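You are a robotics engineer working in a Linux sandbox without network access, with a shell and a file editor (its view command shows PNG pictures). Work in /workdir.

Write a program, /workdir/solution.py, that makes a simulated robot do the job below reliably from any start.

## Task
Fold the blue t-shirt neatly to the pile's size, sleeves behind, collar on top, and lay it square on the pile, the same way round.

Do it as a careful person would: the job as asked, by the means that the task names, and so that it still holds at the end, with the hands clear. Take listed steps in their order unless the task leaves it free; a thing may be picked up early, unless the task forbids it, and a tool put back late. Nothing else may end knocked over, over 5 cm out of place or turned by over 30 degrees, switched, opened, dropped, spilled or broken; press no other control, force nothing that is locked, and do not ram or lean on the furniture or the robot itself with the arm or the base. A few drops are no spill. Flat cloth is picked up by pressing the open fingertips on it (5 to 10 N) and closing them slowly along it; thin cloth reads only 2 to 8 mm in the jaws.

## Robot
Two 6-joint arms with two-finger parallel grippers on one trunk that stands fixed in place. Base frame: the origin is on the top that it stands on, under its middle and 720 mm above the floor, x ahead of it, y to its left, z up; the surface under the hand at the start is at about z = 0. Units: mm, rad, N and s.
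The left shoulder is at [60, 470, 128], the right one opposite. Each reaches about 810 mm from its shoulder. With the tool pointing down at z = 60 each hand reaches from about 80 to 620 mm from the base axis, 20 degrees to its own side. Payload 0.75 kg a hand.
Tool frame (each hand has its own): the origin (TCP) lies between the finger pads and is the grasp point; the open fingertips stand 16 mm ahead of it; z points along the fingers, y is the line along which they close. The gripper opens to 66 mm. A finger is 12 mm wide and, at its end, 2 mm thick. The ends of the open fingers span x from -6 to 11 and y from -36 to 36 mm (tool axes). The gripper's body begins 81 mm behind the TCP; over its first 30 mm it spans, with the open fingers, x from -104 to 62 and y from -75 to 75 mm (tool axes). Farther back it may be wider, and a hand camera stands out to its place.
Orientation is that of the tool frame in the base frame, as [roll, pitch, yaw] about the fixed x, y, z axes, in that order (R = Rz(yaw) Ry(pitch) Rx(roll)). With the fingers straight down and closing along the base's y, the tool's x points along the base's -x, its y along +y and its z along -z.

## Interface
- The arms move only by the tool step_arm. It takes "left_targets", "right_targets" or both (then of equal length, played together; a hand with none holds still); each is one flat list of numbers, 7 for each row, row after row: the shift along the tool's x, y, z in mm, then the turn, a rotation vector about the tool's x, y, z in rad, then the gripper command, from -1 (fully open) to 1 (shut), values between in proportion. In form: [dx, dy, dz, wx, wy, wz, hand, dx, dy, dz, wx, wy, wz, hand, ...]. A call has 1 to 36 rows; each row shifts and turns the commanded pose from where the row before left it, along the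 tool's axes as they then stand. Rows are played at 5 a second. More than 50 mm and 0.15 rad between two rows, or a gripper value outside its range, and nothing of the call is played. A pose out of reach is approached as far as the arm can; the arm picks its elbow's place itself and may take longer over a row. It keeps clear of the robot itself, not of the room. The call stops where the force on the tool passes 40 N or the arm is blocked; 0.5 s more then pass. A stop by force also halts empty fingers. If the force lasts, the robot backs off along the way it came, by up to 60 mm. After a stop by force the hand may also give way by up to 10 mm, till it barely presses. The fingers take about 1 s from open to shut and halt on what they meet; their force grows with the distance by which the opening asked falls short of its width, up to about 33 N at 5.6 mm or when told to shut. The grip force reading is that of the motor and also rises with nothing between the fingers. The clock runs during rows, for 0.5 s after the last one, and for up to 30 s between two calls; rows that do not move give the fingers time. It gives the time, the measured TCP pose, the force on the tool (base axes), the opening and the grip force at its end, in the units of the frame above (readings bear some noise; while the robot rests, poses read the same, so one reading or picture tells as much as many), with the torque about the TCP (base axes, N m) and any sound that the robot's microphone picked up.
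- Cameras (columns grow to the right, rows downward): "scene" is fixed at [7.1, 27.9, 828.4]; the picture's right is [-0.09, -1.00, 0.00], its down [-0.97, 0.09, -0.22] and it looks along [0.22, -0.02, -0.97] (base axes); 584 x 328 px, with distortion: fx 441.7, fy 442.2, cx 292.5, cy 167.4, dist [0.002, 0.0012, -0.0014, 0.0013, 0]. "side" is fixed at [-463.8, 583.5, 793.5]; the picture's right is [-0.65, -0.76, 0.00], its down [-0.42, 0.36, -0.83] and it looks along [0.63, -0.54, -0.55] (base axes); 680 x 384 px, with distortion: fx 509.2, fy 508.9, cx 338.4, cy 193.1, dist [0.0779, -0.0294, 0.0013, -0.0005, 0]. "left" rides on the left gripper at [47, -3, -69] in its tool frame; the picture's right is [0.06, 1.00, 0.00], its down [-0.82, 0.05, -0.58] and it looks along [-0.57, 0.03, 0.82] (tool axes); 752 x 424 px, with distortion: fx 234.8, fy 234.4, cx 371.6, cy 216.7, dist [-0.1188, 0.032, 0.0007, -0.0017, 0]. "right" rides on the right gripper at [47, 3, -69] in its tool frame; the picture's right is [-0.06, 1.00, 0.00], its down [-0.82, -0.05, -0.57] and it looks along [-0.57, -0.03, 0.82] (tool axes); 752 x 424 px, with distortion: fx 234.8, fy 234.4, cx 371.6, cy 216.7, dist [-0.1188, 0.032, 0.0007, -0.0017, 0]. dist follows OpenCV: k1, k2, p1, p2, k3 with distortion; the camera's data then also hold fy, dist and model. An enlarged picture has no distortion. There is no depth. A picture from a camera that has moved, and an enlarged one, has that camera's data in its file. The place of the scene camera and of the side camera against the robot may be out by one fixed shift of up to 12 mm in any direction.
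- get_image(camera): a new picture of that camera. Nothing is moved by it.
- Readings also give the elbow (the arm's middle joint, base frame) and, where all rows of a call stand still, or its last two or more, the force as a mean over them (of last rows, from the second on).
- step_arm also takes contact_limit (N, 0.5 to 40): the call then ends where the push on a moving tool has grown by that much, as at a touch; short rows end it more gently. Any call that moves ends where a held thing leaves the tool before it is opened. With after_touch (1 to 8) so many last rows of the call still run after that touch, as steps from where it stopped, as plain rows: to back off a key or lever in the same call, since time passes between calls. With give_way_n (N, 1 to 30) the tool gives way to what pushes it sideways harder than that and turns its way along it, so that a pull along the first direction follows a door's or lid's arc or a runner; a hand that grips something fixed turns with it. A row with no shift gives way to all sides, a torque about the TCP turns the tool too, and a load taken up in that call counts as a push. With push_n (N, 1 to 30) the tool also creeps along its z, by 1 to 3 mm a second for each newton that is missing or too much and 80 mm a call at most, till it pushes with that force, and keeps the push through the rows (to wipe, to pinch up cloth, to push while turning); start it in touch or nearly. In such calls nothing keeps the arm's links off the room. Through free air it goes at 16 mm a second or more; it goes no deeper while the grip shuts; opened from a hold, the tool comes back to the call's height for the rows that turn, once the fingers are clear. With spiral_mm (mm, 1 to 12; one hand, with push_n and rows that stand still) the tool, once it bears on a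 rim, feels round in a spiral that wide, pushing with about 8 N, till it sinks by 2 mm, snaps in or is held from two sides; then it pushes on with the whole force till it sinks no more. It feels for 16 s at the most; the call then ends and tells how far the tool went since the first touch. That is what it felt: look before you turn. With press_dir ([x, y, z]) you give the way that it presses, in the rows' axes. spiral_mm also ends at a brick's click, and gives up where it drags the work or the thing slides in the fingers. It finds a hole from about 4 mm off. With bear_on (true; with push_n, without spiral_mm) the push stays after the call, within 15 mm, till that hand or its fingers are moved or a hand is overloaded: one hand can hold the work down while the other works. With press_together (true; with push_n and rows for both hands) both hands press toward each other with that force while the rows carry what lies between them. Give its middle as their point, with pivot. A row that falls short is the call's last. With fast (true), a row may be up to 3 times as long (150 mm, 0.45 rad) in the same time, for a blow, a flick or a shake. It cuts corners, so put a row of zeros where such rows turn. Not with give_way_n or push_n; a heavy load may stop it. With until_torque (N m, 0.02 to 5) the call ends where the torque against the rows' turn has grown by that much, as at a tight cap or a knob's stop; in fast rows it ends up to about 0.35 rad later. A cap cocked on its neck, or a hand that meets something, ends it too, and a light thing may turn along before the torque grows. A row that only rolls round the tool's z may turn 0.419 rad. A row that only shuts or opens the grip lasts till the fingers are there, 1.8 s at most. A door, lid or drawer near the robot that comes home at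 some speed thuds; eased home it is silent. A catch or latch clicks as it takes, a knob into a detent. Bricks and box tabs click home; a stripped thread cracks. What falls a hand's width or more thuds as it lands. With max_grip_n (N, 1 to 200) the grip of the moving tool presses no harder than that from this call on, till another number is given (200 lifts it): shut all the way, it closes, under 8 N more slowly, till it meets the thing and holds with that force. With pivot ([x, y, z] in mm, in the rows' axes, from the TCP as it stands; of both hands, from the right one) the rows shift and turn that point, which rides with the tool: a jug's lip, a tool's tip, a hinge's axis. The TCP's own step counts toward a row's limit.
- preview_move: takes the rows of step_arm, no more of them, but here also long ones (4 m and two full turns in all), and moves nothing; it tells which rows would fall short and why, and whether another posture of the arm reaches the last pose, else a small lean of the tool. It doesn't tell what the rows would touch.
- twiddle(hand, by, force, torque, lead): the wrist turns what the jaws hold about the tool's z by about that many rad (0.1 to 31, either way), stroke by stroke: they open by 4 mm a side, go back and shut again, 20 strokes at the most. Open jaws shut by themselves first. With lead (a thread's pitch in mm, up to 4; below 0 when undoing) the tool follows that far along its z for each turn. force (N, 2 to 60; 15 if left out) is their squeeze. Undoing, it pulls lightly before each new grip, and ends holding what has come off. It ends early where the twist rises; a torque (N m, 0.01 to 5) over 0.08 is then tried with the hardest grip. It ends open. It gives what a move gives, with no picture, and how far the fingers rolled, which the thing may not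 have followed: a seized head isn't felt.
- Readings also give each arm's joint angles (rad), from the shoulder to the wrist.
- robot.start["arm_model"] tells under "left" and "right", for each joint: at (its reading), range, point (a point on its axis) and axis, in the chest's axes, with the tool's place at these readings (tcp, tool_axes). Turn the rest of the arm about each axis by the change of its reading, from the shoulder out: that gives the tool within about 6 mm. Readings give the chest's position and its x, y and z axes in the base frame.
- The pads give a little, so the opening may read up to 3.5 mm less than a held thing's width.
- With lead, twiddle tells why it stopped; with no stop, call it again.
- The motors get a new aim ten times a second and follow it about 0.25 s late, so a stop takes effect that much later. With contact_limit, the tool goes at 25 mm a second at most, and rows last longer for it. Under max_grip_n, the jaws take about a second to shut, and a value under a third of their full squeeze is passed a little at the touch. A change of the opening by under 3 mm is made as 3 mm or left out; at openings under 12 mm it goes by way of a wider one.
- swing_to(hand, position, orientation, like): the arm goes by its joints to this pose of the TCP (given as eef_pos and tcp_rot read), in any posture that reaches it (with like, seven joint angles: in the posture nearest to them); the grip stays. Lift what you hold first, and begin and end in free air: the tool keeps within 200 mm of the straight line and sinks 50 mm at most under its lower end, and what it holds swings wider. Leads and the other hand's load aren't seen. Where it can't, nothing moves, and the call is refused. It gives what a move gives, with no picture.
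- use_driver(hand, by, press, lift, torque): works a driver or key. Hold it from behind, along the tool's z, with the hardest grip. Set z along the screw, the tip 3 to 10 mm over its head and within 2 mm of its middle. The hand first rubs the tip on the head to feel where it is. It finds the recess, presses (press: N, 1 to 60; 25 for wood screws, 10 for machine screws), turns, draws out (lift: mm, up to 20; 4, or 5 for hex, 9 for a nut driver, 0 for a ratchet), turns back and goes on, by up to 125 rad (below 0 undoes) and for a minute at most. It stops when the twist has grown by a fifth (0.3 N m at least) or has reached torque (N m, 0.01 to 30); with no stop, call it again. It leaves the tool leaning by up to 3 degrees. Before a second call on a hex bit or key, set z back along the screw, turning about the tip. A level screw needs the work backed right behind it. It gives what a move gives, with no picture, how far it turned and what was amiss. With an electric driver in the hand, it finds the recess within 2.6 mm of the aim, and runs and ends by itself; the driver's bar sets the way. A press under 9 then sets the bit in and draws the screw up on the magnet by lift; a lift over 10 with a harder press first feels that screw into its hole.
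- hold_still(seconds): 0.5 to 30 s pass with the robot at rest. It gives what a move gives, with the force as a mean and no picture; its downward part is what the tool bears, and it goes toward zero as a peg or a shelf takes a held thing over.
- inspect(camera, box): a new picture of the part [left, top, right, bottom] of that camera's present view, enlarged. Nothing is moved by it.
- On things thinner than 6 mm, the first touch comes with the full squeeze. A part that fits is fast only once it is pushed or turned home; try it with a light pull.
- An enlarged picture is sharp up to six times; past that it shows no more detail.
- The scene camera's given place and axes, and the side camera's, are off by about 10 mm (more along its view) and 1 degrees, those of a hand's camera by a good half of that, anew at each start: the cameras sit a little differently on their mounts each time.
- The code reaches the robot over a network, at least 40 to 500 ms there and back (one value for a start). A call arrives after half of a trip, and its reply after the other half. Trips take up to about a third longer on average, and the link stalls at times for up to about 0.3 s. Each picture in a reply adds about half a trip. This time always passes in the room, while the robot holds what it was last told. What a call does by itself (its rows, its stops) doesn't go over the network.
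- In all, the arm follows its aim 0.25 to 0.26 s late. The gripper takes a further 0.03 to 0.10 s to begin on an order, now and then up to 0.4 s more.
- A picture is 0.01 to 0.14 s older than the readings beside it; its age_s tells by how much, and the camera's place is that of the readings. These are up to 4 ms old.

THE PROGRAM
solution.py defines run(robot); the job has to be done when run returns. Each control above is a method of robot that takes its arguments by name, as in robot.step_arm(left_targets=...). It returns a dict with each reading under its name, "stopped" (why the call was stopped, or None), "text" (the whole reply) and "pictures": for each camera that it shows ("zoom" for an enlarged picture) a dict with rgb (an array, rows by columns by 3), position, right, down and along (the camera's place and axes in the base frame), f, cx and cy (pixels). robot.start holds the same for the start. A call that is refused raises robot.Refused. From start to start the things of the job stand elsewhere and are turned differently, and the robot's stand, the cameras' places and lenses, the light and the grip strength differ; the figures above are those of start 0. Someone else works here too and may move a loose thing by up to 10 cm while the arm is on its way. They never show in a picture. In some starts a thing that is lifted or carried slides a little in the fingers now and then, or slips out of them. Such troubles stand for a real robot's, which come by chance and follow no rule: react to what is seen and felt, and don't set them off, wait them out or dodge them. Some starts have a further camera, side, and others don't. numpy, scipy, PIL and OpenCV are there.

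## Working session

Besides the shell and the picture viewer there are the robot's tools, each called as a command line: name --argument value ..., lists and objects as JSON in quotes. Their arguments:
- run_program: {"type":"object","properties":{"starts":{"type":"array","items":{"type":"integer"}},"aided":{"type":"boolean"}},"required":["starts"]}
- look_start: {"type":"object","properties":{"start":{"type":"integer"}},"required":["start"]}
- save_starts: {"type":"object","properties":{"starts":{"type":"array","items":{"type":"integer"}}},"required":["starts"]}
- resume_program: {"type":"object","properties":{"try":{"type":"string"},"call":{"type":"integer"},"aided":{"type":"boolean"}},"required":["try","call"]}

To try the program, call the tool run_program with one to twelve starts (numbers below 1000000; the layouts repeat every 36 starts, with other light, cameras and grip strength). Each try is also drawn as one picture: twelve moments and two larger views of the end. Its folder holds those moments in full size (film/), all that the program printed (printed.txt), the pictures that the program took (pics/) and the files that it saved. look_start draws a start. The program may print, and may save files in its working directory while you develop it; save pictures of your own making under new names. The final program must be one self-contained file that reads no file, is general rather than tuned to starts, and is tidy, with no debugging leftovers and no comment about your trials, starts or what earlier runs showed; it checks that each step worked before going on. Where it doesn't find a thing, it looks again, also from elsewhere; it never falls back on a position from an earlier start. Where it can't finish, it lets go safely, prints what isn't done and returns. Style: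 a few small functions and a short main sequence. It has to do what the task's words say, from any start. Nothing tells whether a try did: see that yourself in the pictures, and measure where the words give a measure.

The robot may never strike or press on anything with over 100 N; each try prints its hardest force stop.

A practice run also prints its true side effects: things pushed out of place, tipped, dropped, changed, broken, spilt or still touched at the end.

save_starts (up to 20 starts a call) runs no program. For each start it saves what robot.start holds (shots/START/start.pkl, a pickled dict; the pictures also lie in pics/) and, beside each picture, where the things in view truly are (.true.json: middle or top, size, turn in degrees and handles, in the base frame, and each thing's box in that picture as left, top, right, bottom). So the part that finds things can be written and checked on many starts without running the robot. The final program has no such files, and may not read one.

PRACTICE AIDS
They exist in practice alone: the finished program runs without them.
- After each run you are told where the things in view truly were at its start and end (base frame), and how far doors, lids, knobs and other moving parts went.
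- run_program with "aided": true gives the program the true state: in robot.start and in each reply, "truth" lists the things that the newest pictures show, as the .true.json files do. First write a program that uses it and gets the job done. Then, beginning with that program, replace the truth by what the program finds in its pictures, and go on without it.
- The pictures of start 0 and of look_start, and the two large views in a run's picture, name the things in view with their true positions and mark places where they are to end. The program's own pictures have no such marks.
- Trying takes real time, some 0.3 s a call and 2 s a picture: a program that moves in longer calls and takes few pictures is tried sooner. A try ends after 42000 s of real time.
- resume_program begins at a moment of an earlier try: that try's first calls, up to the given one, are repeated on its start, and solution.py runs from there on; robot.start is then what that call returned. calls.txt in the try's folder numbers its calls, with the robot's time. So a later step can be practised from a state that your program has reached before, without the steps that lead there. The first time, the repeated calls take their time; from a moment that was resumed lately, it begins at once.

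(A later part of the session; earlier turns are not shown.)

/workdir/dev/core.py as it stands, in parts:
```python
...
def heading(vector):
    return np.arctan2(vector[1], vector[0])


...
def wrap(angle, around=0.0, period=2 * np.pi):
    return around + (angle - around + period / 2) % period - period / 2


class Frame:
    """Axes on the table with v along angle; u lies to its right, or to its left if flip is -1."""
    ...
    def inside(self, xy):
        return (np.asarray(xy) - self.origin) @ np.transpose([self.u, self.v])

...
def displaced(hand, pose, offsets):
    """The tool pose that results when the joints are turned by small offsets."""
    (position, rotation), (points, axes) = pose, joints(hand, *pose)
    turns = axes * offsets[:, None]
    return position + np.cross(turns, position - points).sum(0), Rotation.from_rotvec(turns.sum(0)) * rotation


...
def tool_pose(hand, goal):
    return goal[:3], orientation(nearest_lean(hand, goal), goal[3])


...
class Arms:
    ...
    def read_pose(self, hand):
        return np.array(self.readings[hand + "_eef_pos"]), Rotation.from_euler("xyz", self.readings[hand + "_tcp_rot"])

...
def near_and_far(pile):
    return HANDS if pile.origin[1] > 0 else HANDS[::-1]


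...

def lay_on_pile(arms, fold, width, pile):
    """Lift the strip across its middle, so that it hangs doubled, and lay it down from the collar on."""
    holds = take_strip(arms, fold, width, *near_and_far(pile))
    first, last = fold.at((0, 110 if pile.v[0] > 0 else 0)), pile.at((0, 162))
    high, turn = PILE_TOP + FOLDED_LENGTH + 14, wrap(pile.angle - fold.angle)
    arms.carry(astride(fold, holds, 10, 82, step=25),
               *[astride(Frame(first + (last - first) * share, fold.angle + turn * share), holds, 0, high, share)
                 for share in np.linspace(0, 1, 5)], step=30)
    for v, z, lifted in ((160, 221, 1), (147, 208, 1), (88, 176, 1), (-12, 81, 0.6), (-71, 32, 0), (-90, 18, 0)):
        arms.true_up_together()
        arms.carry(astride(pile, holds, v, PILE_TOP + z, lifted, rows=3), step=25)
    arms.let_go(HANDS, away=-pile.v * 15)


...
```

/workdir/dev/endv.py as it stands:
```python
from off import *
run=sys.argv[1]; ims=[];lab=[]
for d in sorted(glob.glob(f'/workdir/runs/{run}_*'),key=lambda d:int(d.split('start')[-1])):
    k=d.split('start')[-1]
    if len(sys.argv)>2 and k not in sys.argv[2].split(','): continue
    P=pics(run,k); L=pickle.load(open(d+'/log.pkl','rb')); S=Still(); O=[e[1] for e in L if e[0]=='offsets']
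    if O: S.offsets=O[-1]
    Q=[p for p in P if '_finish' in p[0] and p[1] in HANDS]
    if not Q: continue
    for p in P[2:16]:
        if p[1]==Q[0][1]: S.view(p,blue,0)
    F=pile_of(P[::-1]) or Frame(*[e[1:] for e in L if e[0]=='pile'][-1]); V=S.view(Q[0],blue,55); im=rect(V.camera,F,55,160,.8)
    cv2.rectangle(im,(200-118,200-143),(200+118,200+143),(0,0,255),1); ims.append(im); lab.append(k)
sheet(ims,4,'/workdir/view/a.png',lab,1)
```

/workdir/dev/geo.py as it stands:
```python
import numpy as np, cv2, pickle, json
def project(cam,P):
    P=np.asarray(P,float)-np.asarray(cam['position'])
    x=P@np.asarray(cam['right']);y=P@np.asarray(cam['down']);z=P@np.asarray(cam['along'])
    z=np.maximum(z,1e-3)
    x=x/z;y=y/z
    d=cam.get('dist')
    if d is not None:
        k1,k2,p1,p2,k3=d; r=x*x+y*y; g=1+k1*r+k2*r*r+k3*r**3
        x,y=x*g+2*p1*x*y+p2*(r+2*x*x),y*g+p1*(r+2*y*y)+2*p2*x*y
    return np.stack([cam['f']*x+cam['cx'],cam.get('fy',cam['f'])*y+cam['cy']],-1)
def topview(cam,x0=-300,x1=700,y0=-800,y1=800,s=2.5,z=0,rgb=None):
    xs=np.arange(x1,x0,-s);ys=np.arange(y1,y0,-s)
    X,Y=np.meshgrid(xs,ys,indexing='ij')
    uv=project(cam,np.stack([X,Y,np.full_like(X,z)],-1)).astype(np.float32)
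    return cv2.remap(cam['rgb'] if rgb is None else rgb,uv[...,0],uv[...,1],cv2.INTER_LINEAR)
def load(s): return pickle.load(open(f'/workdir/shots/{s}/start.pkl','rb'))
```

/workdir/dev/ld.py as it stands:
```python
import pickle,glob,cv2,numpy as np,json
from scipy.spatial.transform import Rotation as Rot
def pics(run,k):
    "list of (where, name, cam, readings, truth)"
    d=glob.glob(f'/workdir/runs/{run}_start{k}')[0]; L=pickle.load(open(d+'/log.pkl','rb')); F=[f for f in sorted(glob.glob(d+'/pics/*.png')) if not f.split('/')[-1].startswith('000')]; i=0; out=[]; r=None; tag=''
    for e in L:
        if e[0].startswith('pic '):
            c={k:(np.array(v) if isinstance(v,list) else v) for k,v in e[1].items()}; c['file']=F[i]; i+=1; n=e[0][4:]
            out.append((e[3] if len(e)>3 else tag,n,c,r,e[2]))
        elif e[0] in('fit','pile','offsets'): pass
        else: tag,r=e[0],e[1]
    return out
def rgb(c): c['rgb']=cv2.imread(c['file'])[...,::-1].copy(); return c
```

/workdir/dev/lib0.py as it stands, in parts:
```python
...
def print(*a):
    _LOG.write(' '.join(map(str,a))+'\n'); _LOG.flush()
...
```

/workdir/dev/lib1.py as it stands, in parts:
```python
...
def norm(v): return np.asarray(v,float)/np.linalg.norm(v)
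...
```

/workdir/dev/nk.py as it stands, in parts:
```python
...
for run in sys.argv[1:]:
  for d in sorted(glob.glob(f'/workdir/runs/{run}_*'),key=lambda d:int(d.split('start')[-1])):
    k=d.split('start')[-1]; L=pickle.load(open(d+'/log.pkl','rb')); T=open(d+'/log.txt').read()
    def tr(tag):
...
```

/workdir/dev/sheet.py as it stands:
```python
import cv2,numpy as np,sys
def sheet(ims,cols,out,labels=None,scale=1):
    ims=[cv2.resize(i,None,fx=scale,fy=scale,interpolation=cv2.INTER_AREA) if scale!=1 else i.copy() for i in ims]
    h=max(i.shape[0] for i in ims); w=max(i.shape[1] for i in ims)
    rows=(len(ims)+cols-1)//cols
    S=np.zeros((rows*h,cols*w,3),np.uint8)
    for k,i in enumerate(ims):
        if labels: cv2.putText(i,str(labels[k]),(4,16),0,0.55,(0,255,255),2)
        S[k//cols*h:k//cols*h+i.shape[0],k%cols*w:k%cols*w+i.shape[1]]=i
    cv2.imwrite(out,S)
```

```bash
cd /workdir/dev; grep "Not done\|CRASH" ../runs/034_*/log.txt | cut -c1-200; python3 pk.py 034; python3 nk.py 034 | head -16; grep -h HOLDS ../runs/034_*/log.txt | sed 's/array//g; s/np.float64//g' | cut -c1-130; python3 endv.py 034
```

```text
034 111 A strip [180, 180, 191] widths [167 175 185 191 190 186] extent [ 86 106] 192 ends [102 106] 208
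034 123 A strip [175, 175, 177] widths [105 167 177 181 185 186] extent [ 87 108] 195 ends [ 93 115] 208
034 127 A strip [190, 183, 182] widths [184 190 198 206 199 194] extent [ 95 111] 206 ends [116 102] 218
034 129 A strip [186, 192, 191] widths [184 192 195 199 201 197] extent [108  93] 201 ends [103 116] 219
034 132 A strip [181, 171, 178] widths [169 178 186 194 197 195] extent [ 90 107] 197 ends [107 110] 217
034 137 B strip [174, 179, 185] widths [169 174 183 193 193 177] extent [102  92] 194 ends [106 108] 214
034 140 B strip [178, 166, 186] widths [172 192 205 215 207 169] extent [105 110] 215 ends [103 118] 221
034 141 B strip [150, 162, 182] widths [161 172 180 192 193 188] extent [107  86] 193 ends [102 118] 220
034 149 B strip [176, 170, 190] widths [187 191 192 204 207 201] extent [120  88] 208 ends [103 115] 218
034 154 B strip [158, 162, 173] widths [162 173 184 202 203 199] extent [104 100] 204 ends [104 116] 220
034 178 A strip [185, 179, 191] widths [175 186 192 195 188 184] extent [ 95 101] 196 ends [113 108] 221
034 216 A strip [186, 190, 181] widths [163 196 194 203 205 201] extent [103 113] 216 ends [102 116] 218
034 111 A dl  0.49  0.22 dz  -4 hands u   0  -4 yaw -10 stretch   6 | neck  -8 >   8 foldend u   0 yaw  -6 | v neck 117 fold -99 tips -80
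034 123 A dl  0.31  0.20 dz  -2 hands u   0  -8 yaw  -9 stretch   7 | neck  10 >  17 foldend u  -6 yaw  -3 | v neck 117 fold -95 tips -70
034 127 A dl  0.43  0.20 dz  -1 hands u   0   2 yaw  -2 stretch   4 | neck  -7 >   0 foldend u  -6 yaw  -3 | v neck 118 fold -100 tips -92
034 129 A dl  0.44  0.20 dz  -9 hands u -22  -5 yaw  -4 stretch   4 | neck   1 >  -1 foldend u  -2 yaw  -4 | v neck 120 fold -102 tips -78
034 132 A dl  0.19  0.21 dz  -3 hands u  -3   1 yaw  -7 stretch   8 | neck   0 >   9 foldend u  -4 yaw  -7 | v neck 119 fold -98 tips -82
034 137 B dl  0.19  0.21 dz   0 hands u  -6 -15 yaw   1 stretch   4 | neck  20 >  -2 foldend u -17 yaw   0 | v neck 119 fold -83 tips -75
034 140 B dl  0.14  0.22 dz  -6 hands u   3   0 yaw  -3 stretch   8 | neck -12 > -21 foldend u  10 yaw   5 | v neck 120 fold -95 tips -76
034 141 B dl  0.02  0.20 dz   7 hands u  -4  -5 yaw  -3 stretch   7 | neck  -8 >   6 foldend u  -9 yaw  -5 | v neck 119 fold -100 tips -76
034 149 B dl  0.08  0.21 dz  -2 hands u  -2  -6 yaw  -1 stretch   5 | neck   1 >  -3 foldend u -15 yaw   0 | v neck 119 fold -98 tips -82
034 154 B dl  0.19  0.20 dz  -3 hands u   0   2 yaw   2 stretch   8 | neck   1 >   2 foldend u   5 yaw   2 | v neck 121 fold -100 tips -83
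034 178 A dl  0.19  0.20 dz  -8 hands u -10   4 yaw   4 stretch   2 | neck  -7 >   6 foldend u   2 yaw   4 | v neck 118 fold -98 tips -84
034 216 A dl  0.19  0.21 dz   0 hands u   3  -3 yaw  -7 stretch   8 | neck  -1 >   9 foldend u -10 yaw  -6 | v neck 118 fold -97 tips -76
B [  0.    0.1   0.2  -0.9  -1.9  -5.1  -0.9   6.9   0.4  -3.6  -5.    0.4 119.6 -95.5 -78.6] 
 sd [ 0.   0.1  0.   4.7  3.2  6.5  2.5  1.6 11.   9.3 11.   3.4  0.8  6.5  3.4]
A [  1.    0.3   0.2  -4.5  -4.6  -1.8  -5.4   6.   -1.7   6.9  -3.8  -3.9 118.1 -98.8 -80.7] 
 sd [0.  0.1 0.  3.1 8.3 4.5 4.9 2.3 5.9 5.6 3.9 3.7 1.  2.2 6.3]
HOLDS {'left': (([-42. ,   4.9]), (0.9034965364470192)), 'right': (([43.5, -2.4]), (0.3379985426625128))}
HOLDS {'left': (([-41.2,   3.6]), (0.902567652780355)), 'right': (([39.5, -1.8]), (0.3284579735393533))}
HOLDS {'left': (([-45.4,   2.7]), (0.9016255712339172)), 'right': (([43.7,  0. ]), (0.33111523714441565))}
HOLDS {'left': (([-51.2,   4.4]), (0.9024684351488886)), 'right': (([50.6, -1. ]), (0.3322036049688045))}
HOLDS {'left': (([-39.7,   3.2]), (0.8974064629182358)), 'right': (([40. , -1.7]), (0.3295194819654198))}
HOLDS {'right': (([-43.8,  -1.8]), (0.8917698287699662)), 'left': (([42.5,  2.6]), (0.3279686583560698))}
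HOLDS {'right': (([-41.5,   0.2]), (0.9004068828373601)), 'left': (([38.8,  2.5]), (0.4063078084909596))}
HOLDS {'right': (([-38.8,  -1.5]), (0.9005311611947107)), 'left': (([38.2,  1.2]), (0.3303804477064288))}
HOLDS {'right': (([-41.9,  -0.5]), (0.8961604696237603)), 'left': (([40.2,  2.7]), (0.3323447772805489))}
HOLDS {'right': (([-38.3,  -2.9]), (0.8974119232222686)), 'left': (([39.9,  2.2]), (0.3274632348601349))}
HOLDS {'left': (([-44.5,   0.2]), (0.9040719833203756)), 'right': (([39.2,  4.3]), (0.47122356435622514))}
HOLDS {'left': (([-50.1,   2. ]), (0.9022687154394072)), 'right': (([51. ,  0.2]), (0.33045307450152006))}
```

View /workdir/view/a.png

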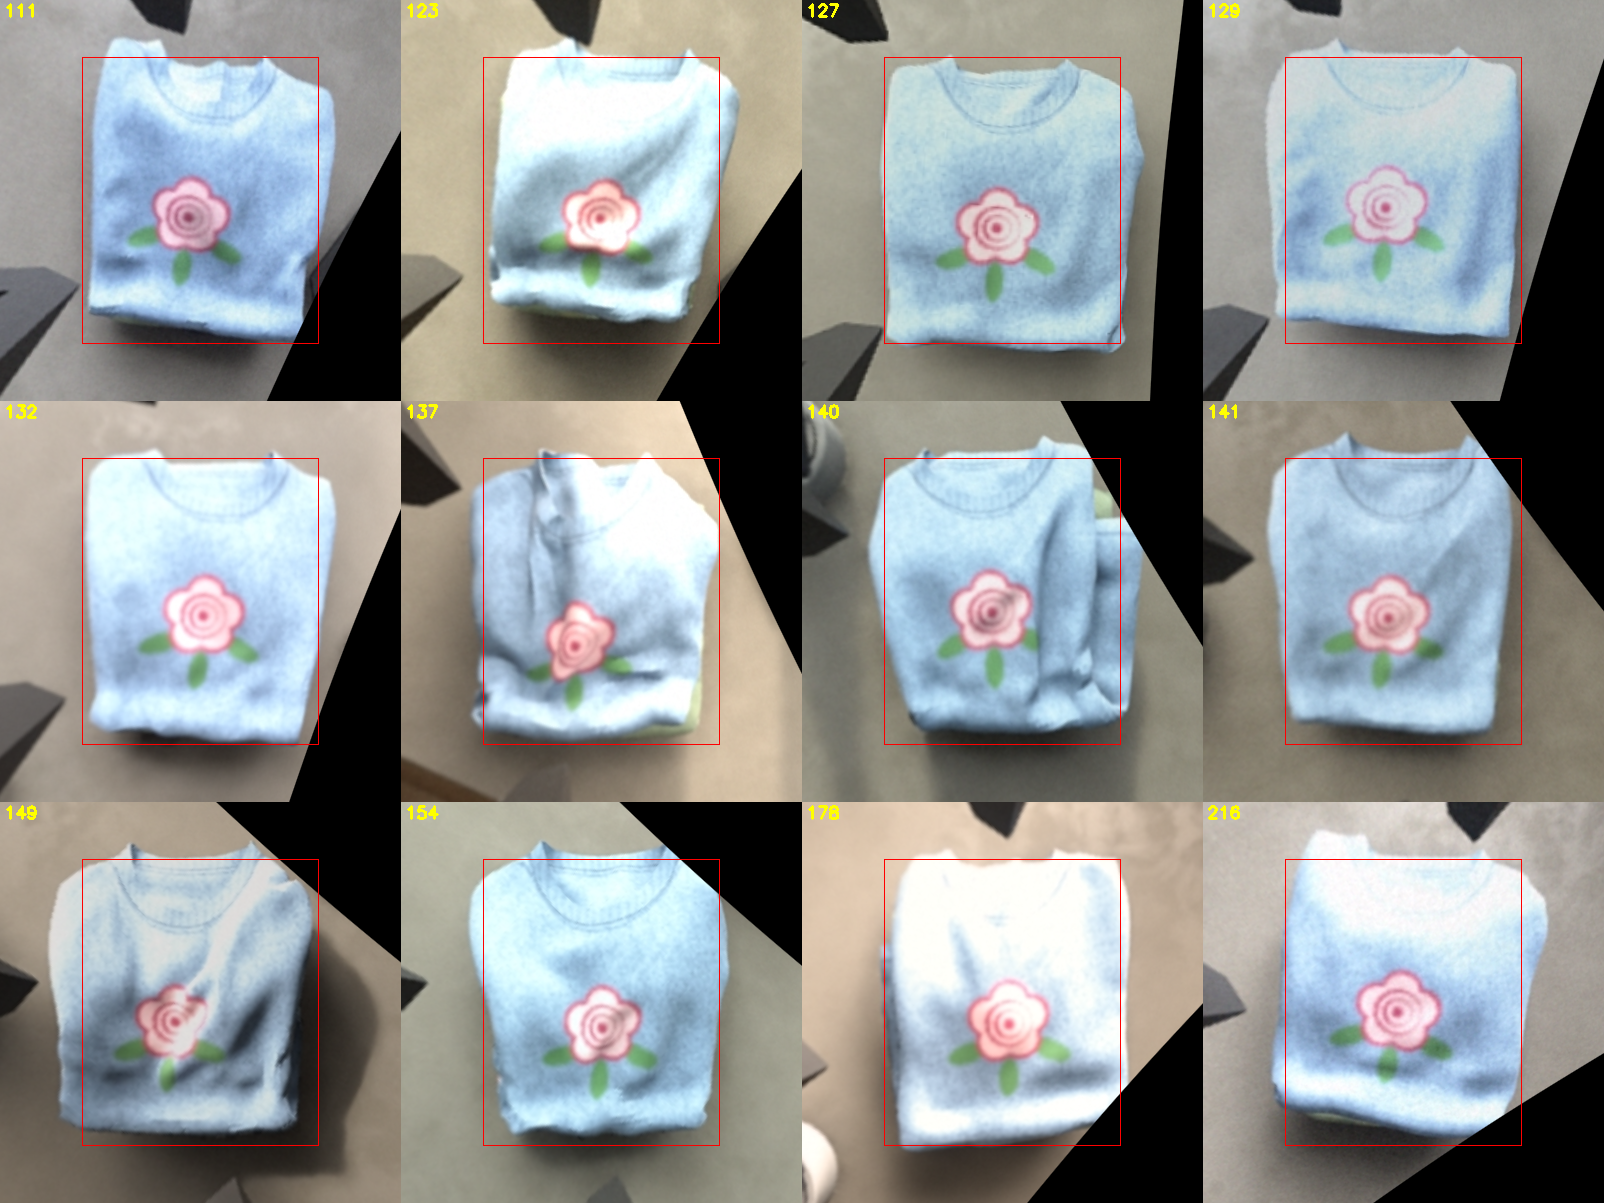

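```bash
cd /workdir/dev; cat > lg.py <<'E'
from off import *
import re
# lg.py RUN: per leg of the lay-down, tip errors (u,v,z) against the goals in the program's pile frame
run=sys.argv[1]
for d in sorted(glob.glob(f'/workdir/runs/{run}_*'),key=lambda d:int(d.split('start')[-1])):
    k=d.split('start')[-1]
    if len(sys.argv)>2 and k not in sys.argv[2].split(','): continue
    L=pickle.load(open(d+'/log.pkl','rb')); P=Frame(*[e[1:] for e in L if e[0]=='pile'][-1]); hs=near_and_far(P)[::-1]; O=[e[1] for e in L if e[0]=='offsets'][-1]
    Tt=[e[2] for e in L if isinstance(e[0],str) and e[0].startswith('pic') and e[2]]; p=[t for x in Tt for t in x if 'folded' in t['name'] and t['centre'][2]>25][-1]; T=Frame(p['centre'][:2],np.radians(p['yaw']+90))
    M=[e for e in L if e[0].endswith('lay_on_pile')][-7:]; print(k,'AB'[int(P.v[0]<0)],'pile err',T.inside(P.origin),'%.1f'%np.degrees(wrap(P.angle-T.angle)))
    for h in hs:
        o=''
        for e in M:
            r=e[1]; q,R=displaced(h,(np.array(r[h+'_eef_pos']),Rotation.from_euler('xyz',r[h+'_tcp_rot'])),O[h]); g,G=tool_pose(h,e[2][h]); t=q+R.apply((0,0,12)); tg=g+G.apply((0,0,12))
            o+='|%3d %3d %3d '%(*np.round(P.inside(t[:2])-P.inside(tg[:2])),round(t[2]-tg[2]))
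        print('   ','FN'[hs.index(h)],o,' end',P.inside(t[:2]).round(),round(t[2]))
E
python3 lg.py 034
```

```text
111 A pile err [-2.4  2.9] -0.7
    F |  6  -8  -9 |  1  -1   2 | -1   1   0 | -2   2  -1 | -2   4  -4 | -1   0   3 | -2  10   5   end [-44. -75.] 65
    N |  6   0 -13 |  0  -1   0 | -1   1   0 | -1  -1   1 | -1   1   1 |  2   0   0 |  0   1   0   end [ 43. -91.] 60
123 A pile err [-2.6 11.7] -1.8
    F |  2   0 -20 |  0  -1  10 | -1   2  -5 | -1   0   3 | -2   0   4 | -1   3  -2 | -2  10   2   end [-43. -77.] 62
    N |  3   3 -11 |  1   1   2 |  0   2   1 |  0  -1   1 |  0  -1  -1 | -1  -1   1 | -2   4   2   end [ 38. -88.] 62
127 A pile err [ 4.1 -6.5] 1.3
    F |  6  -2 -15 |  1   0   2 |  2  -2   4 | -1   2  -3 | -2   3  -2 | -2   0   2 | -3   5   3   end [-49. -82.] 63
    N |  4  -1 -13 |  0   0   1 |  0   0  -2 | -1  -1   1 |  0   0   1 |  1   1  -1 | -1   1   1   end [ 43. -89.] 61
129 A pile err [-4.1  7.6] 0.3
    F |  6  -1 -13 |  0   0   7 |  0   1  -3 | -2   0 -11 | -3   2  11 | -2   1  -1 | -4   4   5   end [-55. -81.] 65
    N |  4   1 -11 | -2  -1   0 | -1   0   0 |  0  -2  -1 |  1   1   4 |  2  -1  -3 |  1   0  -1   end [ 51. -91.] 59
132 A pile err [0.1 0.5] 0.9
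    F |  4  -8 -12 |  0   2  -1 | -2   1  -1 | -3  -1   0 | -3   1   2 | -2   4   3 |  1  10   0   end [-39. -77.] 60
    N |  5  -5 -10 |  1   0   3 |  0   1  -2 |  0  -1  -1 |  0  -1   1 | -1   1   0 |  0   3   0   end [ 40. -89.] 60
137 B pile err [-1.2 -4.1] 1.1
    F |  5  13 -13 |  0  -3   0 |  0   0   1 |  0  -3   0 |  1  -1   0 |  3   1   1 |  5   2   5   end [-56. -72.] 65
    N |  4   2  -8 | -2   0   0 | -2   2   0 | -1  -2  -1 |  1   1   0 | -2   1   0 | -1  -1   0   end [ 24. -71.] 60
140 B pile err [3.  8.9] -0.8
    F | -2   1 -10 | -1   0  -1 | -1   0  -2 | -2  -3   3 | -2  -2   2 | -2   3   0 |  1   7   4   end [-41. -83.] 64
    N | -1   9 -14 |  1   0   1 |  1   0  -1 |  0  -1  -1 |  1   2   0 | -1   1   2 |  0   0  -1   end [ 38. -87.] 59
141 B pile err [-4.1  8.8] -0.3
    F |  2   0 -12 |  0  -3  -6 | -1   0  11 |  2   1  -6 | -3   0   3 | -1   1   1 | -1   9   5   end [-40. -83.] 65
    N |  2   3 -13 | -1  -1   0 |  0  -2  -1 |  0  -2  -1 | -2  -1   0 |  1   1   1 |  0   2  -1   end [ 38. -87.] 59
149 B pile err [-3.1  4.6] -0.3
    F |  2  -3 -10 |  0  -2  -4 |  1  -1   3 | -1   0   0 | -1   2   2 |  1   1   7 |  0   4   0   end [-42. -86.] 60
    N |  1   7 -14 | -1   0   1 |  1  -1  -1 | -1  -1   1 | -1   1   1 | -2   0   3 | -4   0   0   end [ 37. -87.] 60
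154 B pile err [1.  4.3] 0.7
    F | -1  10 -12 |  0  -3  -1 | -1   0  -1 | -2  -2   1 | -2  -1   3 |  0   3   0 |  3   4   3   end [-35. -89.] 63
    N |  2   5 -11 |  2  -1   1 |  1   1   0 |  2   0  -1 |  0  -2   2 | -1   2   1 | -2   2   0   end [ 38. -86.] 60
178 A pile err [ 0.8 -0.4] 3.3
    F | -2  -3  -8 |  3   1   1 |  2   2  -4 |  1  -1   3 |  1   5   4 |  1   3  -2 |  2   5   3   end [-43. -86.] 63
    N | -6  -5 -14 | -1  -1   0 | -2   1  -2 | -1  -2   1 |  3   0  -1 |  2  -1   2 |  2   2   0   end [ 41. -83.] 60
216 A pile err [-1.1  7.1] -2.0
    F |  3  -4  -9 | -3   0  -9 | -1   3   5 |  1  -2   3 | -5   0   3 | -2   5  -4 |  0  10   5   end [-50. -78.] 65
    N |  4  -3 -14 | -1   0   1 |  0  -1  -1 |  2   3  -2 | -4  -3   2 |  1   0   1 |  2   2   0   end [ 53. -88.] 60
```

```bash
cd /workdir/dev; cat stv.py; python3 stv.py 034 2; python3 cf.py 034 | head -12
```

```text
from off import *
# stv.py run stage [starts]: rectified scene views after a stage
run,stage=sys.argv[1:3]; ims=[];lab=[]
for d in sorted(glob.glob(f'/workdir/runs/{run}_*'),key=lambda d:int(d.split('start')[-1])):
    k=d.split('start')[-1]
    if len(sys.argv)>3 and k not in sys.argv[3].split(','): continue
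    P=[p for p in pics(run,k) if p[1]=='scene' and '_tell' in p[0] and 'fold_sides' not in p[0]]; p=P[int(stage)]; t=[t for t in p[4] if 'blue' in t['name']][0]
    hem=np.mean(t['own_corners'][:2],0)[:2]; neck=np.array(t['neck'][:2]); F=Frame(t['centre'][:2],heading(neck-hem))
    im=rect(rgb(p[2]),F,8,270 if stage<'2' else 240,1.35 if stage<'2' else .8); ims.append(im if stage<'2' else im[:,150:-150]); lab.append(k)
sheet(ims,4 if stage<'2' else 6,'/workdir/view/a.png',lab,1 if stage<'2' else .88)
034 111  | F* w 6.5 l 0.93 dl  55  50 c0  -79 cuff   85 sh  76> 81 hem  23 | N  w 6.0 l 0.37 dl  14  14 c0  -16 cuff   20 sh 102>104 hem  -4
034 123  | F* w 6.6 l 0.92 dl  32  27 c0  -74 cuff  100 sh  53> 93 hem  14 | N  w 5.9 l 0.31 dl  17  17 c0  -56 cuff   21 sh  78> 87 hem  -8
034 127  | F* w 6.5 l 0.89 dl  61  55 c0  -56 cuff   53 sh  88> 92 hem -11 | N  w 6.3 l 0.38 dl  17  17 c0  -20 cuff   33 sh  91> 99 hem  16
034 129  | F* w 5.8 l 0.87 dl  58  55 c0  -64 cuff   54 sh  80> 91 hem  11 | N  w 6.5 l 0.36 dl  11  12 c0  -14 cuff   42 sh 100> 95 hem -22
034 132  | F* w 6.2 l 0.86 dl  24  21 c0  -63 cuff   85 sh  85> 95 hem   7 | N  w 6.8 l 0.33 dl  21  21 c0  -45 cuff   57 sh  93> 96 hem   2
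034 137  | F  w 5.3 l 0.90 dl  16  16 c0  -30 cuff   31 sh 104>104 hem  -5 | N* w 5.8 l 0.30 dl  18  19 c0  -72 cuff   75 sh  47> 40 hem -27
034 140  | F  w 5.9 l 0.88 dl  16  17 c0  -63 cuff   62 sh  79> 84 hem -14 | N* w 5.6 l 0.43 dl  21  22 c0  -55 cuff   84 sh  80> 78 hem  13
034 141  | F  w 5.7 l 0.92 dl  26  26 c0  -58 cuff   47 sh  90>114 hem  -5 | N* w 6.6 l 0.39 dl  20  21 c0  -72 cuff   61 sh  67> 72 hem   1
034 149  | F  w 4.4 l 0.89 dl  15  19 c0  -31 cuff   36 sh  94>109 hem  24 | N* w 5.5 l 0.37 dl  14  15 c0  -63 cuff   56 sh  51> 75 hem -12
034 154  | F  w 5.2 l 0.91 dl  16  16 c0  -44 cuff   39 sh  99>113 hem  11 | N* w 5.5 l 0.33 dl  20  21 c0  -68 cuff   61 sh  51> 52 hem  -5
034 178  | F* w 5.8 l 0.92 dl  15  14 c0  -69 cuff   98 sh  73> 72 hem  17 | N  w 5.8 l 0.55 dl   8   8 c0  -19 cuff  -10 sh  97> 90 hem -42
034 216  | F* w 6.5 l 0.91 dl  22  16 c0  -59 cuff   55 sh  84> 81 hem  15 | N  w 5.9 l 0.39 dl   7   8 c0   -9 cuff   10 sh  99> 89 hem -17
```

View /workdir/view/a.png

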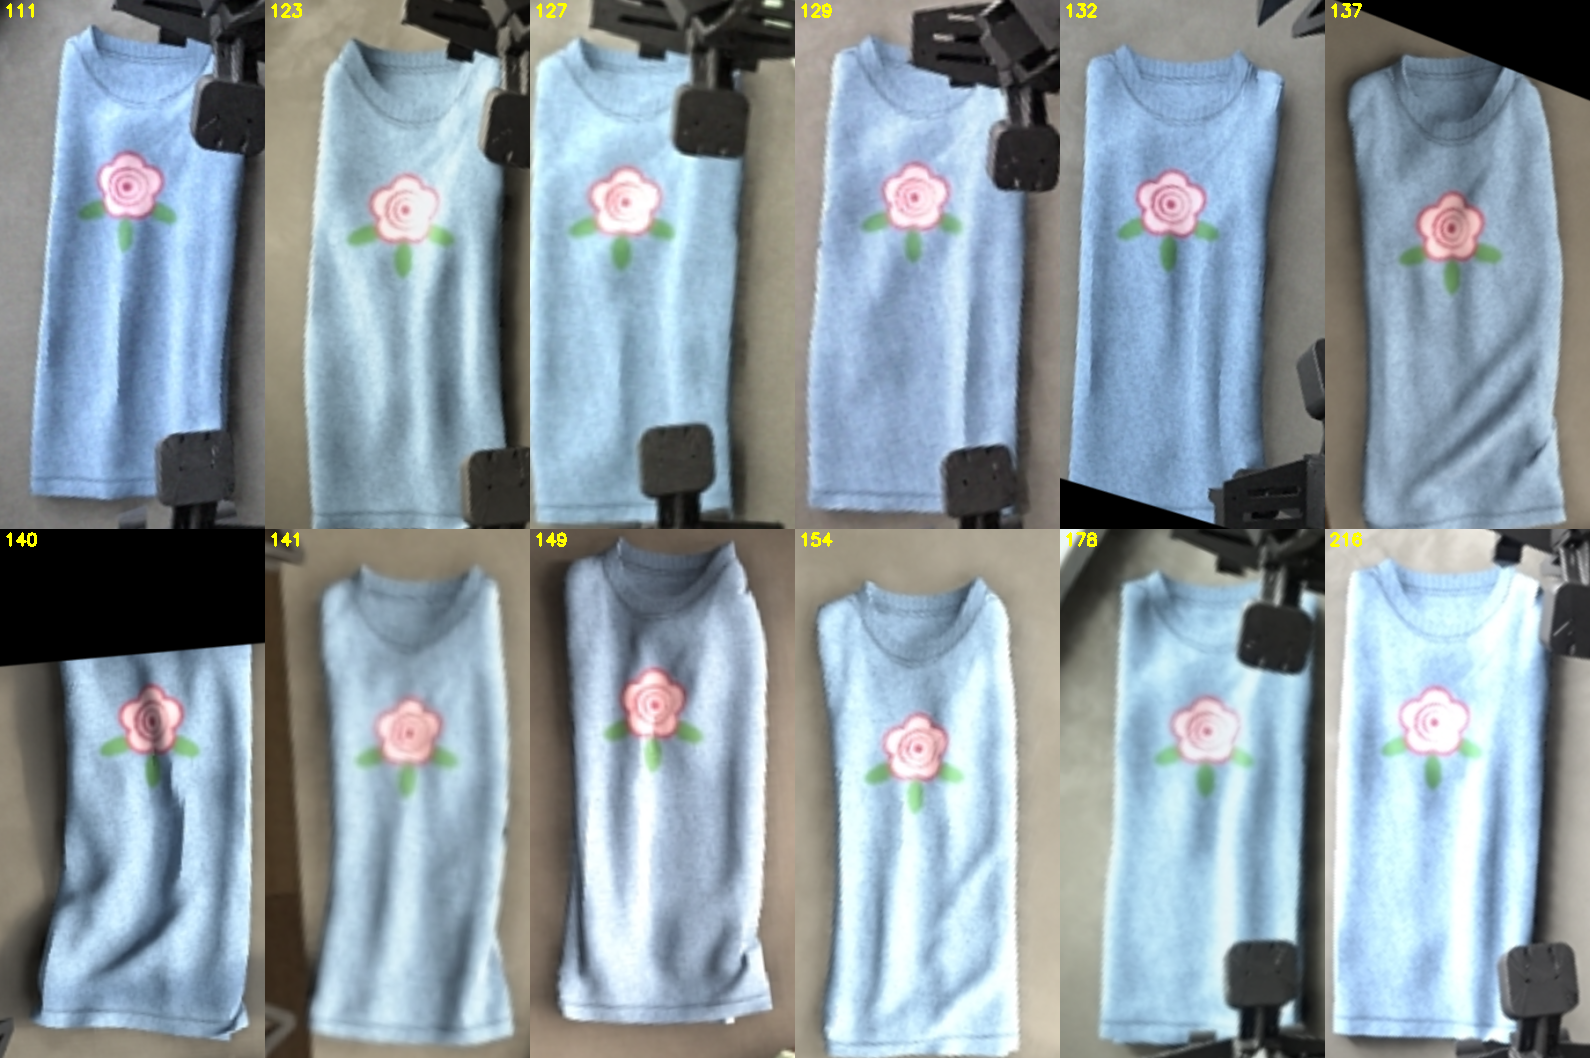

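```bash
cd /workdir/dev; cat lv.py ly.py; python3 ly.py 034 2,3,4,5; sed -n '/fold_sides/,/measure_strip/p' ../runs/034_start140/log.txt | grep -v "^ *TRUTH\|FIT" | head -22 | cut -c1-140
```

```text
from off import *
run,k=sys.argv[1:3]; pat=sys.argv[3].split(','); cams=sys.argv[4].split(',')
Q=[p for p in pics(run,k) if any(x in p[0] for x in pat) and p[1] in cams]
sheet([cv2.resize(rgb(p[2])['rgb'][...,::-1],(584,328)) for p in Q],3,'/workdir/view/a.png',[p[0][-24:]+' '+p[1] for p in Q],1)
from off import *
import re
# cloth's marks during the to-and-fro lay-down (strip frame): far hem, held hem, far cuff, held cuff, neck
run=sys.argv[1]; A={}
for d in sorted(glob.glob(f'/workdir/runs/{run}_*'),key=lambda d:int(d.split('start')[-1])):
    k=d.split('start')[-1]; T=open(d+'/log.txt').read(); m=[np.array(eval(x)) for x in re.findall(r'TRUTH (?:lay|strip) (\[\[.*?\]\])',T)]
    P=pile_of(pics(run,k)); b=P.v[0]<0; A[k]=(b,np.array([x[[1,0,2,3,4] if b else [0,1,3,2,4]] for x in m]))
for i in map(int,sys.argv[2].split(',')):
    print('stage',i)
    for b in(0,1):
        for k,(bb,m) in A.items():
            if bb==b and len(m)>i: print('  ','AB'[b],k.rjust(2),' | '.join('%4d %4d %3d'%tuple(p) for p in m[i]))
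stage 2
   A 111  -11  436   2 |  -95  431 137 |   84  113   9 |  -81   89  45 | -100    7  84
   A 123   -3  426   3 |  -77  436 122 |   68  113   3 |  -87   89  21 | -118   11  95
   A 127  -37  417   2 | -103  419 119 |   63  102   4 |  -87   76  50 | -126    2 100
   A 129  -26  422   2 |  -92  433 134 |   75  104   5 |  -83   83  46 | -113    6  99
   A 132  -29  427   2 |  -93  430 118 |   69   96   4 |  -81   80  38 | -117    5  99
   A 178  -42  430   2 |  -85  429 124 |   62  105   4 |  -87   91  45 | -129   13  99
   A 216  -12  423   2 |  -88  427 126 |   72   97   5 |  -84   84  45 | -112    4  99
   B 137  -44  420   2 |  -96  416 111 |   49  120   1 |  -80   68  56 |  -98    0  89
   B 140  -58  412   2 |  -93  422 128 |   67   89   6 |  -67   72  38 |  -88   -2 103
   B 141  -51  424   2 |  -87  424 109 |   58  106   6 |  -72   78  34 | -105    4 101
   B 149  -71  427   2 |  -85  416 110 |   49  110   2 |  -89   78  51 | -100    6  97
   B 154  -45  427   2 |  -88  420 110 |   61  109   4 |  -66   75  50 | -107    3  98
stage 3
   A 111   -9  439   2 |   39  432  52 |   83  114   9 |  -25   93  10 |  -12   11   8
   A 123    3  435   2 |   46  438  36 |   66  113   1 |  -74  104  15 |  -31    9  14
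   A 127  -37  419   2 |   12  422  36 |   62  100   1 |  -30   79  14 |  -12    0  20
   A 129  -26  422   2 |   31  435  42 |   76  104   3 |  -17   84  18 |   -2    5  14
   A 132  -27  428   2 |   15  432  32 |   67   96   3 |  -51   84  15 |  -10    7  16
   A 178  -39  436   2 |   26  429  34 |   61  104   2 |  -49   99  17 |  -26   15  12
   A 216  -10  425   2 |   40  429  36 |   71   96   3 |  -14   86  17 |   -7    4  19
   B 137  -41  421   2 |   30  421  23 |   49  121   1 |  -54   75  19 |  -40    1  15
   B 140  -57  412   2 |   24  421  36 |   68   90   6 |  -49   68  14 |   -6   -3  36
   B 141  -51  424   2 |   17  425  16 |   60  106   5 |  -76   75   9 |  -29    5  29
   B 149  -69  427   2 |   10  421  17 |   49  110   1 |  -58   80  17 |  -32   10  28
   B 154  -36  428   2 |   17  422  23 |   60  108   3 |  -57   80  11 |  -31    4  24
stage 4
   A 111   -1  438   2 |   77  431   4 |   83  111   7 |  -11   91  16 |    4   11   2
   A 123   11  434   2 |   64  438   1 |   76  113   1 |  -52  102  17 |   -3   10   3
   A 127  -30  415   2 |   39  420   2 |   64  100   1 |  -10   76  17 |   11    0   2
   A 129  -22  423   2 |   58  434   1 |   77  102   1 |    3   83  14 |   17    4   2
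   A 132  -26  426   2 |   38  429   2 |   76   97   1 |  -32   78  15 |   18    5   2
   A 178  -26  437   2 |   55  433   1 |   62  104   1 |  -27   99  18 |   -8   16   2
   A 216   -3  428   2 |   66  434   1 |   72   95   1 |    4   86  16 |   13    7   2
   B 137  -25  426   2 |   46  421   1 |   55  122   1 |  -47   77  17 |  -17    5   8
   B 140  -48  411   2 |   47  417   2 |   77   94   1 |  -39   66  14 |   30    0   2
   B 141  -51  424   2 |   25  428   2 |   69  109   2 |  -60   72  11 |    2    6   6
   B 149  -63  427   2 |   29  425   2 |   57  113   1 |  -35   77  25 |    0   10   5
   B 154  -28  429   2 |   36  423   2 |   63  110   1 |  -48   77  13 |   -1    6   8
stage 5
   A 111   -1  438   2 |   77  430   6 |   83  112   8 |  -13   92  17 |    2   12   2
   A 123   11  434   2 |   59  436   2 |   76  113   1 |  -54  102  17 |   -3   11   2
   A 127  -30  415   2 |   40  422   2 |   64  100   1 |  -11   78  17 |   10    0   2
   A 129  -21  421   2 |   60  430   2 |   77  100   1 |    0   83  15 |   16    4   2
   A 132  -26  426   2 |   38  429   2 |   76   97   1 |  -32   78  15 |   17    4   2
   A 178  -27  436   2 |   55  432   2 |   61  103   1 |  -27  100  19 |   -8   18   2
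   A 216   -3  428   2 |   66  432   1 |   72   95   1 |    4   87  16 |   13    8   2
   B 137  -25  426   2 |   46  421   2 |   55  122   1 |  -48   76  17 |  -20    5   3
   B 140  -48  411   2 |   47  417   2 |   77   95   1 |  -40   66  14 |   26    0   2
   B 141  -52  424   2 |   22  426   2 |   68  110   2 |  -60   72  10 |    0    7   2
   B 149  -63  427   2 |   28  423   2 |   57  115   1 |  -36   77  24 |   -1   14   2
   B 154  -28  429   2 |   35  423   2 |   63  110   1 |  -49   78  13 |   -7    7   2
77 fold_sides wall 57 clock 111.0 
    l cmd [437.   9. 371.] off [-4.1  2.7  1.6] rot [-0.6  0.1  0.1] tilt 46 cross 23 F [2.0, -2.5, 5.2] w 3.1 gf 33
    r cmd [ 405. -352.  369.] off [ 0.1 -2.7 -4.4] rot [0.7 0.5 0.4] tilt 9 cross -0 F [-11.5, -2.9, -13.1] w 3.1 gf 33
80 fold_sides wall 29 clock 113.4 
    l cmd [329.  18. 296.] off [-1.8 -0.3  4.7] rot [-1.7 -0.9 -0.1] tilt 19 cross 4 F [2.2, -3.9, 4.5] w 3.1 gf 33
    r cmd [ 299. -341.  304.] off [ 3.2 -1.8  1.3] rot [0.6 0.4 0.4] tilt 9 cross -1 F [8.9, 2.1, 6.8] w 3.1 gf 33
83 fold_sides wall 30 clock 115.7 
    l cmd [197.  31. 194.] off [-0.6 -2.3 -3.3] rot [-0.1 -0.3  0.3] tilt 14 cross -1 F [4.2, -11.3, 1.1] w 3.1 gf 33
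    r cmd [ 170. -326.  190.] off [ 1.9 -2.2  0.3] rot [0.4 0.2 0.5] tilt 9 cross -1 F [4.5, 3.6, 4.4] w 3.1 gf 33
errors {'right': np.float64(5.0), 'left': np.float64(-4.0)}
88 fold_sides wall 42 clock 118.7 
    l cmd [341.  15.  96.] off [-1.2 -0.4 -0.2] rot [-0.5 -0.7  0.1] tilt 31 cross -28 F [-15.2, 17.3, -3.0] w 3.1 gf 33
    r cmd [ 324. -344.   89.] off [-1.3 -0.5 -0.2] rot [0.4 0.1 0.4] tilt 28 cross 28 F [-9.2, -1.2, -1.6] w 3.1 gf 33
91 fold_sides wall 26 clock 120.5 
    l cmd [391.  10.  31.] off [-3.4 -3.6  4.4] rot [-0.5  0.1  0.1] tilt 30 cross -25 F [-13.4, 12.4, 1.4] w 3.1 gf 33
    r cmd [ 374. -349.   23.] off [-3.   1.9  0.6] rot [ 0.6  0.9 -0. ] tilt 29 cross 28 F [-9.6, -1.4, 2.0] w 3.1 gf 33
94 fold_sides.let_go.set_jaws wall 17 clock 122.1 
    l cmd [391.  10.  31.] off [-2.7 -3.7 -2. ] rot [-0.7 -0.1  0.1] tilt 30 cross -25 F [12.0, -11.6, 2.5] w 30.1 gf 0
    r cmd [ 374. -349.   23.] off [-1.1  1.8  1. ] rot [0.5 0.6 0. ] tilt 28 cross 28 F [-10.2, -2.3, 0.6] w 30.1 gf 0
95 fold_sides.let_go wall 14 clock 123.7 
    l cmd [401.  11. 158.] off [ 0.6  1.3 -7.8] rot [ 1.3  0.9 -0.3] tilt 30 cross -19 F [17.9, -17.1, 3.5] w 30.1 gf 0
    r cmd [ 384. -350.  136.] off [-4.7 -0.7 -7.8] rot [-0.3  1.6  0.5] tilt 28 cross 28 F [1.2, 1.2, -5.8] w 30.1 gf 0
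```

```bash
cd /workdir/dev; cat > yw.py <<'E'
from off import *
import re
# yaw of each hand at the strip's pinch against the line between the hands; shifts of hem corner / cuff on that side
for run in sys.argv[1:]:
  for d in sorted(glob.glob(f'/workdir/runs/{run}_*'),key=lambda d:int(d.split('start')[-1])):
    k=d.split('start')[-1]; L=pickle.load(open(d+'/log.pkl','rb')); T=open(d+'/log.txt').read()
    def tr(tag):
        m=re.findall(r'TRUTH %s (\[\[.*?\]\]) top ([\d.]+) corners (.*)'%tag,T); return (np.array(eval(m[0][0])),np.array(eval(m[0][2]))) if m else None
    if not(tr('fold') and tr('end')): continue
    P=Frame(*[e[1:] for e in L if e[0]=='pile'][-1]); hs=near_and_far(P)[::-1]; O=[e[1] for e in L if e[0]=='offsets'][-1]
    e0=[e for e in L if e[0].endswith('press_and_shut') and 'lay_on_pile' in e[0]][-1]; g=e0[2]; u=heading(g[hs[1]][:2]-g[hs[0]][:2]); f,e=tr('fold'),tr('end'); o=''
    for i,h in enumerate(hs):
        sg=(-1,1)[i]; o+=' | %s yaw %4d lean %.2f hem %4d cuff %4d'%('FN'[i],np.degrees(wrap(g[h][3]-u,0,np.pi)),np.linalg.norm(g[h][4:6]),sg*(e[0][i,0]-f[0][i,0]),sg*(e[0][3-i,0]-f[0][3-i,0]))
    print(run,k.rjust(3),'L%2d'%(int(k)%36),'AB'[int(P.v[0]<0)],o,'| neck %4d'%(e[0][4,0]-f[0][4,0]))
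E
python3 yw.py 027 028 030 034
```

```text
027   2 L 2 A  | F yaw    0 lean 0.90 hem    4 cuff   35 | N yaw    0 lean 0.36 hem   12 cuff   41 | neck   11
027   5 L 5 B  | F yaw    0 lean 0.89 hem   13 cuff   34 | N yaw  -22 lean 0.34 hem   25 cuff   69 | neck  -23
027   7 L 7 A  | F yaw    0 lean 0.89 hem   -5 cuff   41 | N yaw    0 lean 0.29 hem  -22 cuff   27 | neck    0
027   9 L 9 B  | F yaw    0 lean 0.90 hem    9 cuff    8 | N yaw  -14 lean 0.42 hem   51 cuff   87 | neck   -7
027  12 L12 A  | F yaw    0 lean 0.90 hem    9 cuff   36 | N yaw    0 lean 0.36 hem   -3 cuff   65 | neck    6
027  13 L13 A  | F yaw    0 lean 0.90 hem    9 cuff   22 | N yaw    0 lean 0.36 hem   14 cuff   69 | neck   15
027  20 L20 B  | F yaw    0 lean 0.89 hem   35 cuff   47 | N yaw    0 lean 0.29 hem  -12 cuff   69 | neck    0
027  23 L23 A  | F yaw    0 lean 0.89 hem   36 cuff   54 | N yaw    0 lean 0.29 hem   14 cuff   14 | neck   -9
027  25 L25 A  | F yaw    0 lean 0.89 hem   28 cuff   64 | N yaw    0 lean 0.29 hem  -33 cuff   13 | neck   -5
027  26 L26 B  | F yaw    0 lean 0.90 hem    6 cuff    0 | N yaw  -16 lean 0.41 hem   70 cuff   73 | neck   19
027  29 L29 B  | F yaw    0 lean 0.90 hem   26 cuff   39 | N yaw    0 lean 0.36 hem   14 cuff  117 | neck  -17
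027  33 L33 B  | F yaw    0 lean 0.89 hem   11 cuff   33 | N yaw    0 lean 0.29 hem   40 cuff   87 | neck  -14
028   5 L 5 B  | F yaw    0 lean 0.89 hem   28 cuff   46 | N yaw  -26 lean 0.36 hem   79 cuff   53 | neck  -11
028   9 L 9 B  | F yaw    0 lean 0.89 hem   -6 cuff   22 | N yaw  -13 lean 0.34 hem    1 cuff   45 | neck   -6
028  19 L19 A  | F yaw    0 lean 0.89 hem   23 cuff   36 | N yaw    0 lean 0.29 hem    6 cuff   18 | neck   -8
028  26 L26 B  | F yaw    0 lean 0.89 hem   30 cuff   28 | N yaw  -18 lean 0.34 hem   17 cuff   89 | neck   11
028  29 L29 B  | F yaw    0 lean 0.89 hem   36 cuff   36 | N yaw    0 lean 0.29 hem  -40 cuff   40 | neck  -23
028  33 L33 B  | F yaw    0 lean 0.89 hem   39 cuff   47 | N yaw    0 lean 0.29 hem   15 cuff   61 | neck   -5
028  40 L 4 B  | F yaw    0 lean 0.89 hem   -1 cuff   24 | N yaw    0 lean 0.29 hem   12 cuff   81 | neck    0
028  46 L10 B  | F yaw    0 lean 0.89 hem  -11 cuff   34 | N yaw    0 lean 0.29 hem   -4 cuff   86 | neck    2
028  52 L16 A  | F yaw    0 lean 0.89 hem    5 cuff   41 | N yaw    0 lean 0.29 hem   -7 cuff   57 | neck    4
028  61 L25 A  | F yaw    0 lean 0.89 hem   27 cuff   34 | N yaw    0 lean 0.29 hem  -18 cuff   35 | neck    2
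028  67 L31 B  | F yaw    0 lean 0.89 hem    7 cuff    9 | N yaw    0 lean 0.29 hem   22 cuff  104 | neck   13
028  70 L34 A  | F yaw    0 lean 0.89 hem   33 cuff   62 | N yaw   16 lean 0.42 hem  -50 cuff   36 | neck    7
030  75 L 3 A  | F yaw    0 lean 0.89 hem    0 cuff   32 | N yaw    0 lean 0.29 hem  -32 cuff   29 | neck    7
030  87 L15 A  | F yaw    0 lean 0.89 hem    8 cuff   63 | N yaw    0 lean 0.29 hem  -11 cuff   40 | neck   20
030  93 L21 A  | F yaw    0 lean 0.89 hem   19 cuff   35 | N yaw    0 lean 0.29 hem    3 cuff   76 | neck    0
030  96 L24 A  | F yaw    0 lean 0.89 hem   17 cuff   34 | N yaw    0 lean 0.29 hem   34 cuff   12 | neck   14
030 100 L28 B  | F yaw    0 lean 0.89 hem    0 cuff   23 | N yaw    0 lean 0.29 hem  -13 cuff   81 | neck   -5
030 101 L29 B  | F yaw   -2 lean 0.86 hem   -8 cuff   49 | N yaw    0 lean 0.32 hem   -8 cuff   53 | neck  -21
030 104 L32 B  | F yaw    0 lean 0.89 hem    9 cuff    1 | N yaw  -20 lean 0.38 hem  114 cuff   68 | neck   24
030 105 L33 B  | F yaw    0 lean 0.89 hem   37 cuff   65 | N yaw    0 lean 0.29 hem    6 cuff   72 | neck    4
030 113 L 5 B  | F yaw    0 lean 0.89 hem   11 cuff   36 | N yaw  -16 lean 0.34 hem   28 cuff   87 | neck  -15
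030 118 L10 B  | F yaw    0 lean 0.89 hem  -19 cuff   15 | N yaw    0 lean 0.29 hem   -1 cuff   51 | neck   10
030 142 L34 A  | F yaw    0 lean 0.89 hem   22 cuff   44 | N yaw   18 lean 0.46 hem  -47 cuff   55 | neck   40
030 180 L 0 A  | F yaw    0 lean 0.89 hem   26 cuff   34 | N yaw   13 lean 0.37 hem  -13 cuff   63 | neck   29
034 111 L 3 A  | F yaw    0 lean 0.89 hem   23 cuff   69 | N yaw    0 lean 0.31 hem   -4 cuff   36 | neck   16
034 123 L15 A  | F yaw    0 lean 0.89 hem   14 cuff   93 | N yaw    0 lean 0.31 hem   -8 cuff   28 | neck    7
034 127 L19 A  | F yaw    0 lean 0.89 hem  -11 cuff   46 | N yaw    0 lean 0.31 hem   16 cuff   40 | neck    7
034 129 L21 A  | F yaw    0 lean 0.89 hem   11 cuff   56 | N yaw    0 lean 0.31 hem  -22 cuff   40 | neck   -2
034 132 L24 A  | F yaw    0 lean 0.89 hem    7 cuff   76 | N yaw    0 lean 0.31 hem    2 cuff   66 | neck    9
034 137 L29 B  | F yaw    0 lean 0.89 hem   -5 cuff   53 | N yaw    0 lean 0.31 hem  -27 cuff   53 | neck  -22
034 140 L32 B  | F yaw    1 lean 0.89 hem  -14 cuff   71 | N yaw  -21 lean 0.41 hem   13 cuff   75 | neck   -9
034 141 L33 B  | F yaw    0 lean 0.89 hem   -5 cuff   33 | N yaw    0 lean 0.31 hem    1 cuff   75 | neck   14
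034 149 L 5 B  | F yaw    0 lean 0.89 hem   24 cuff   40 | N yaw  -10 lean 0.32 hem  -12 cuff   52 | neck   -4
034 154 L10 B  | F yaw    0 lean 0.89 hem   11 cuff   38 | N yaw    0 lean 0.31 hem   -5 cuff   62 | neck    1
034 178 L34 A  | F yaw   -1 lean 0.89 hem   17 cuff   85 | N yaw   17 lean 0.47 hem  -42 cuff    3 | neck   13
034 216 L 0 A  | F yaw    0 lean 0.89 hem   15 cuff   45 | N yaw    0 lean 0.31 hem  -17 cuff   20 | neck   10
```

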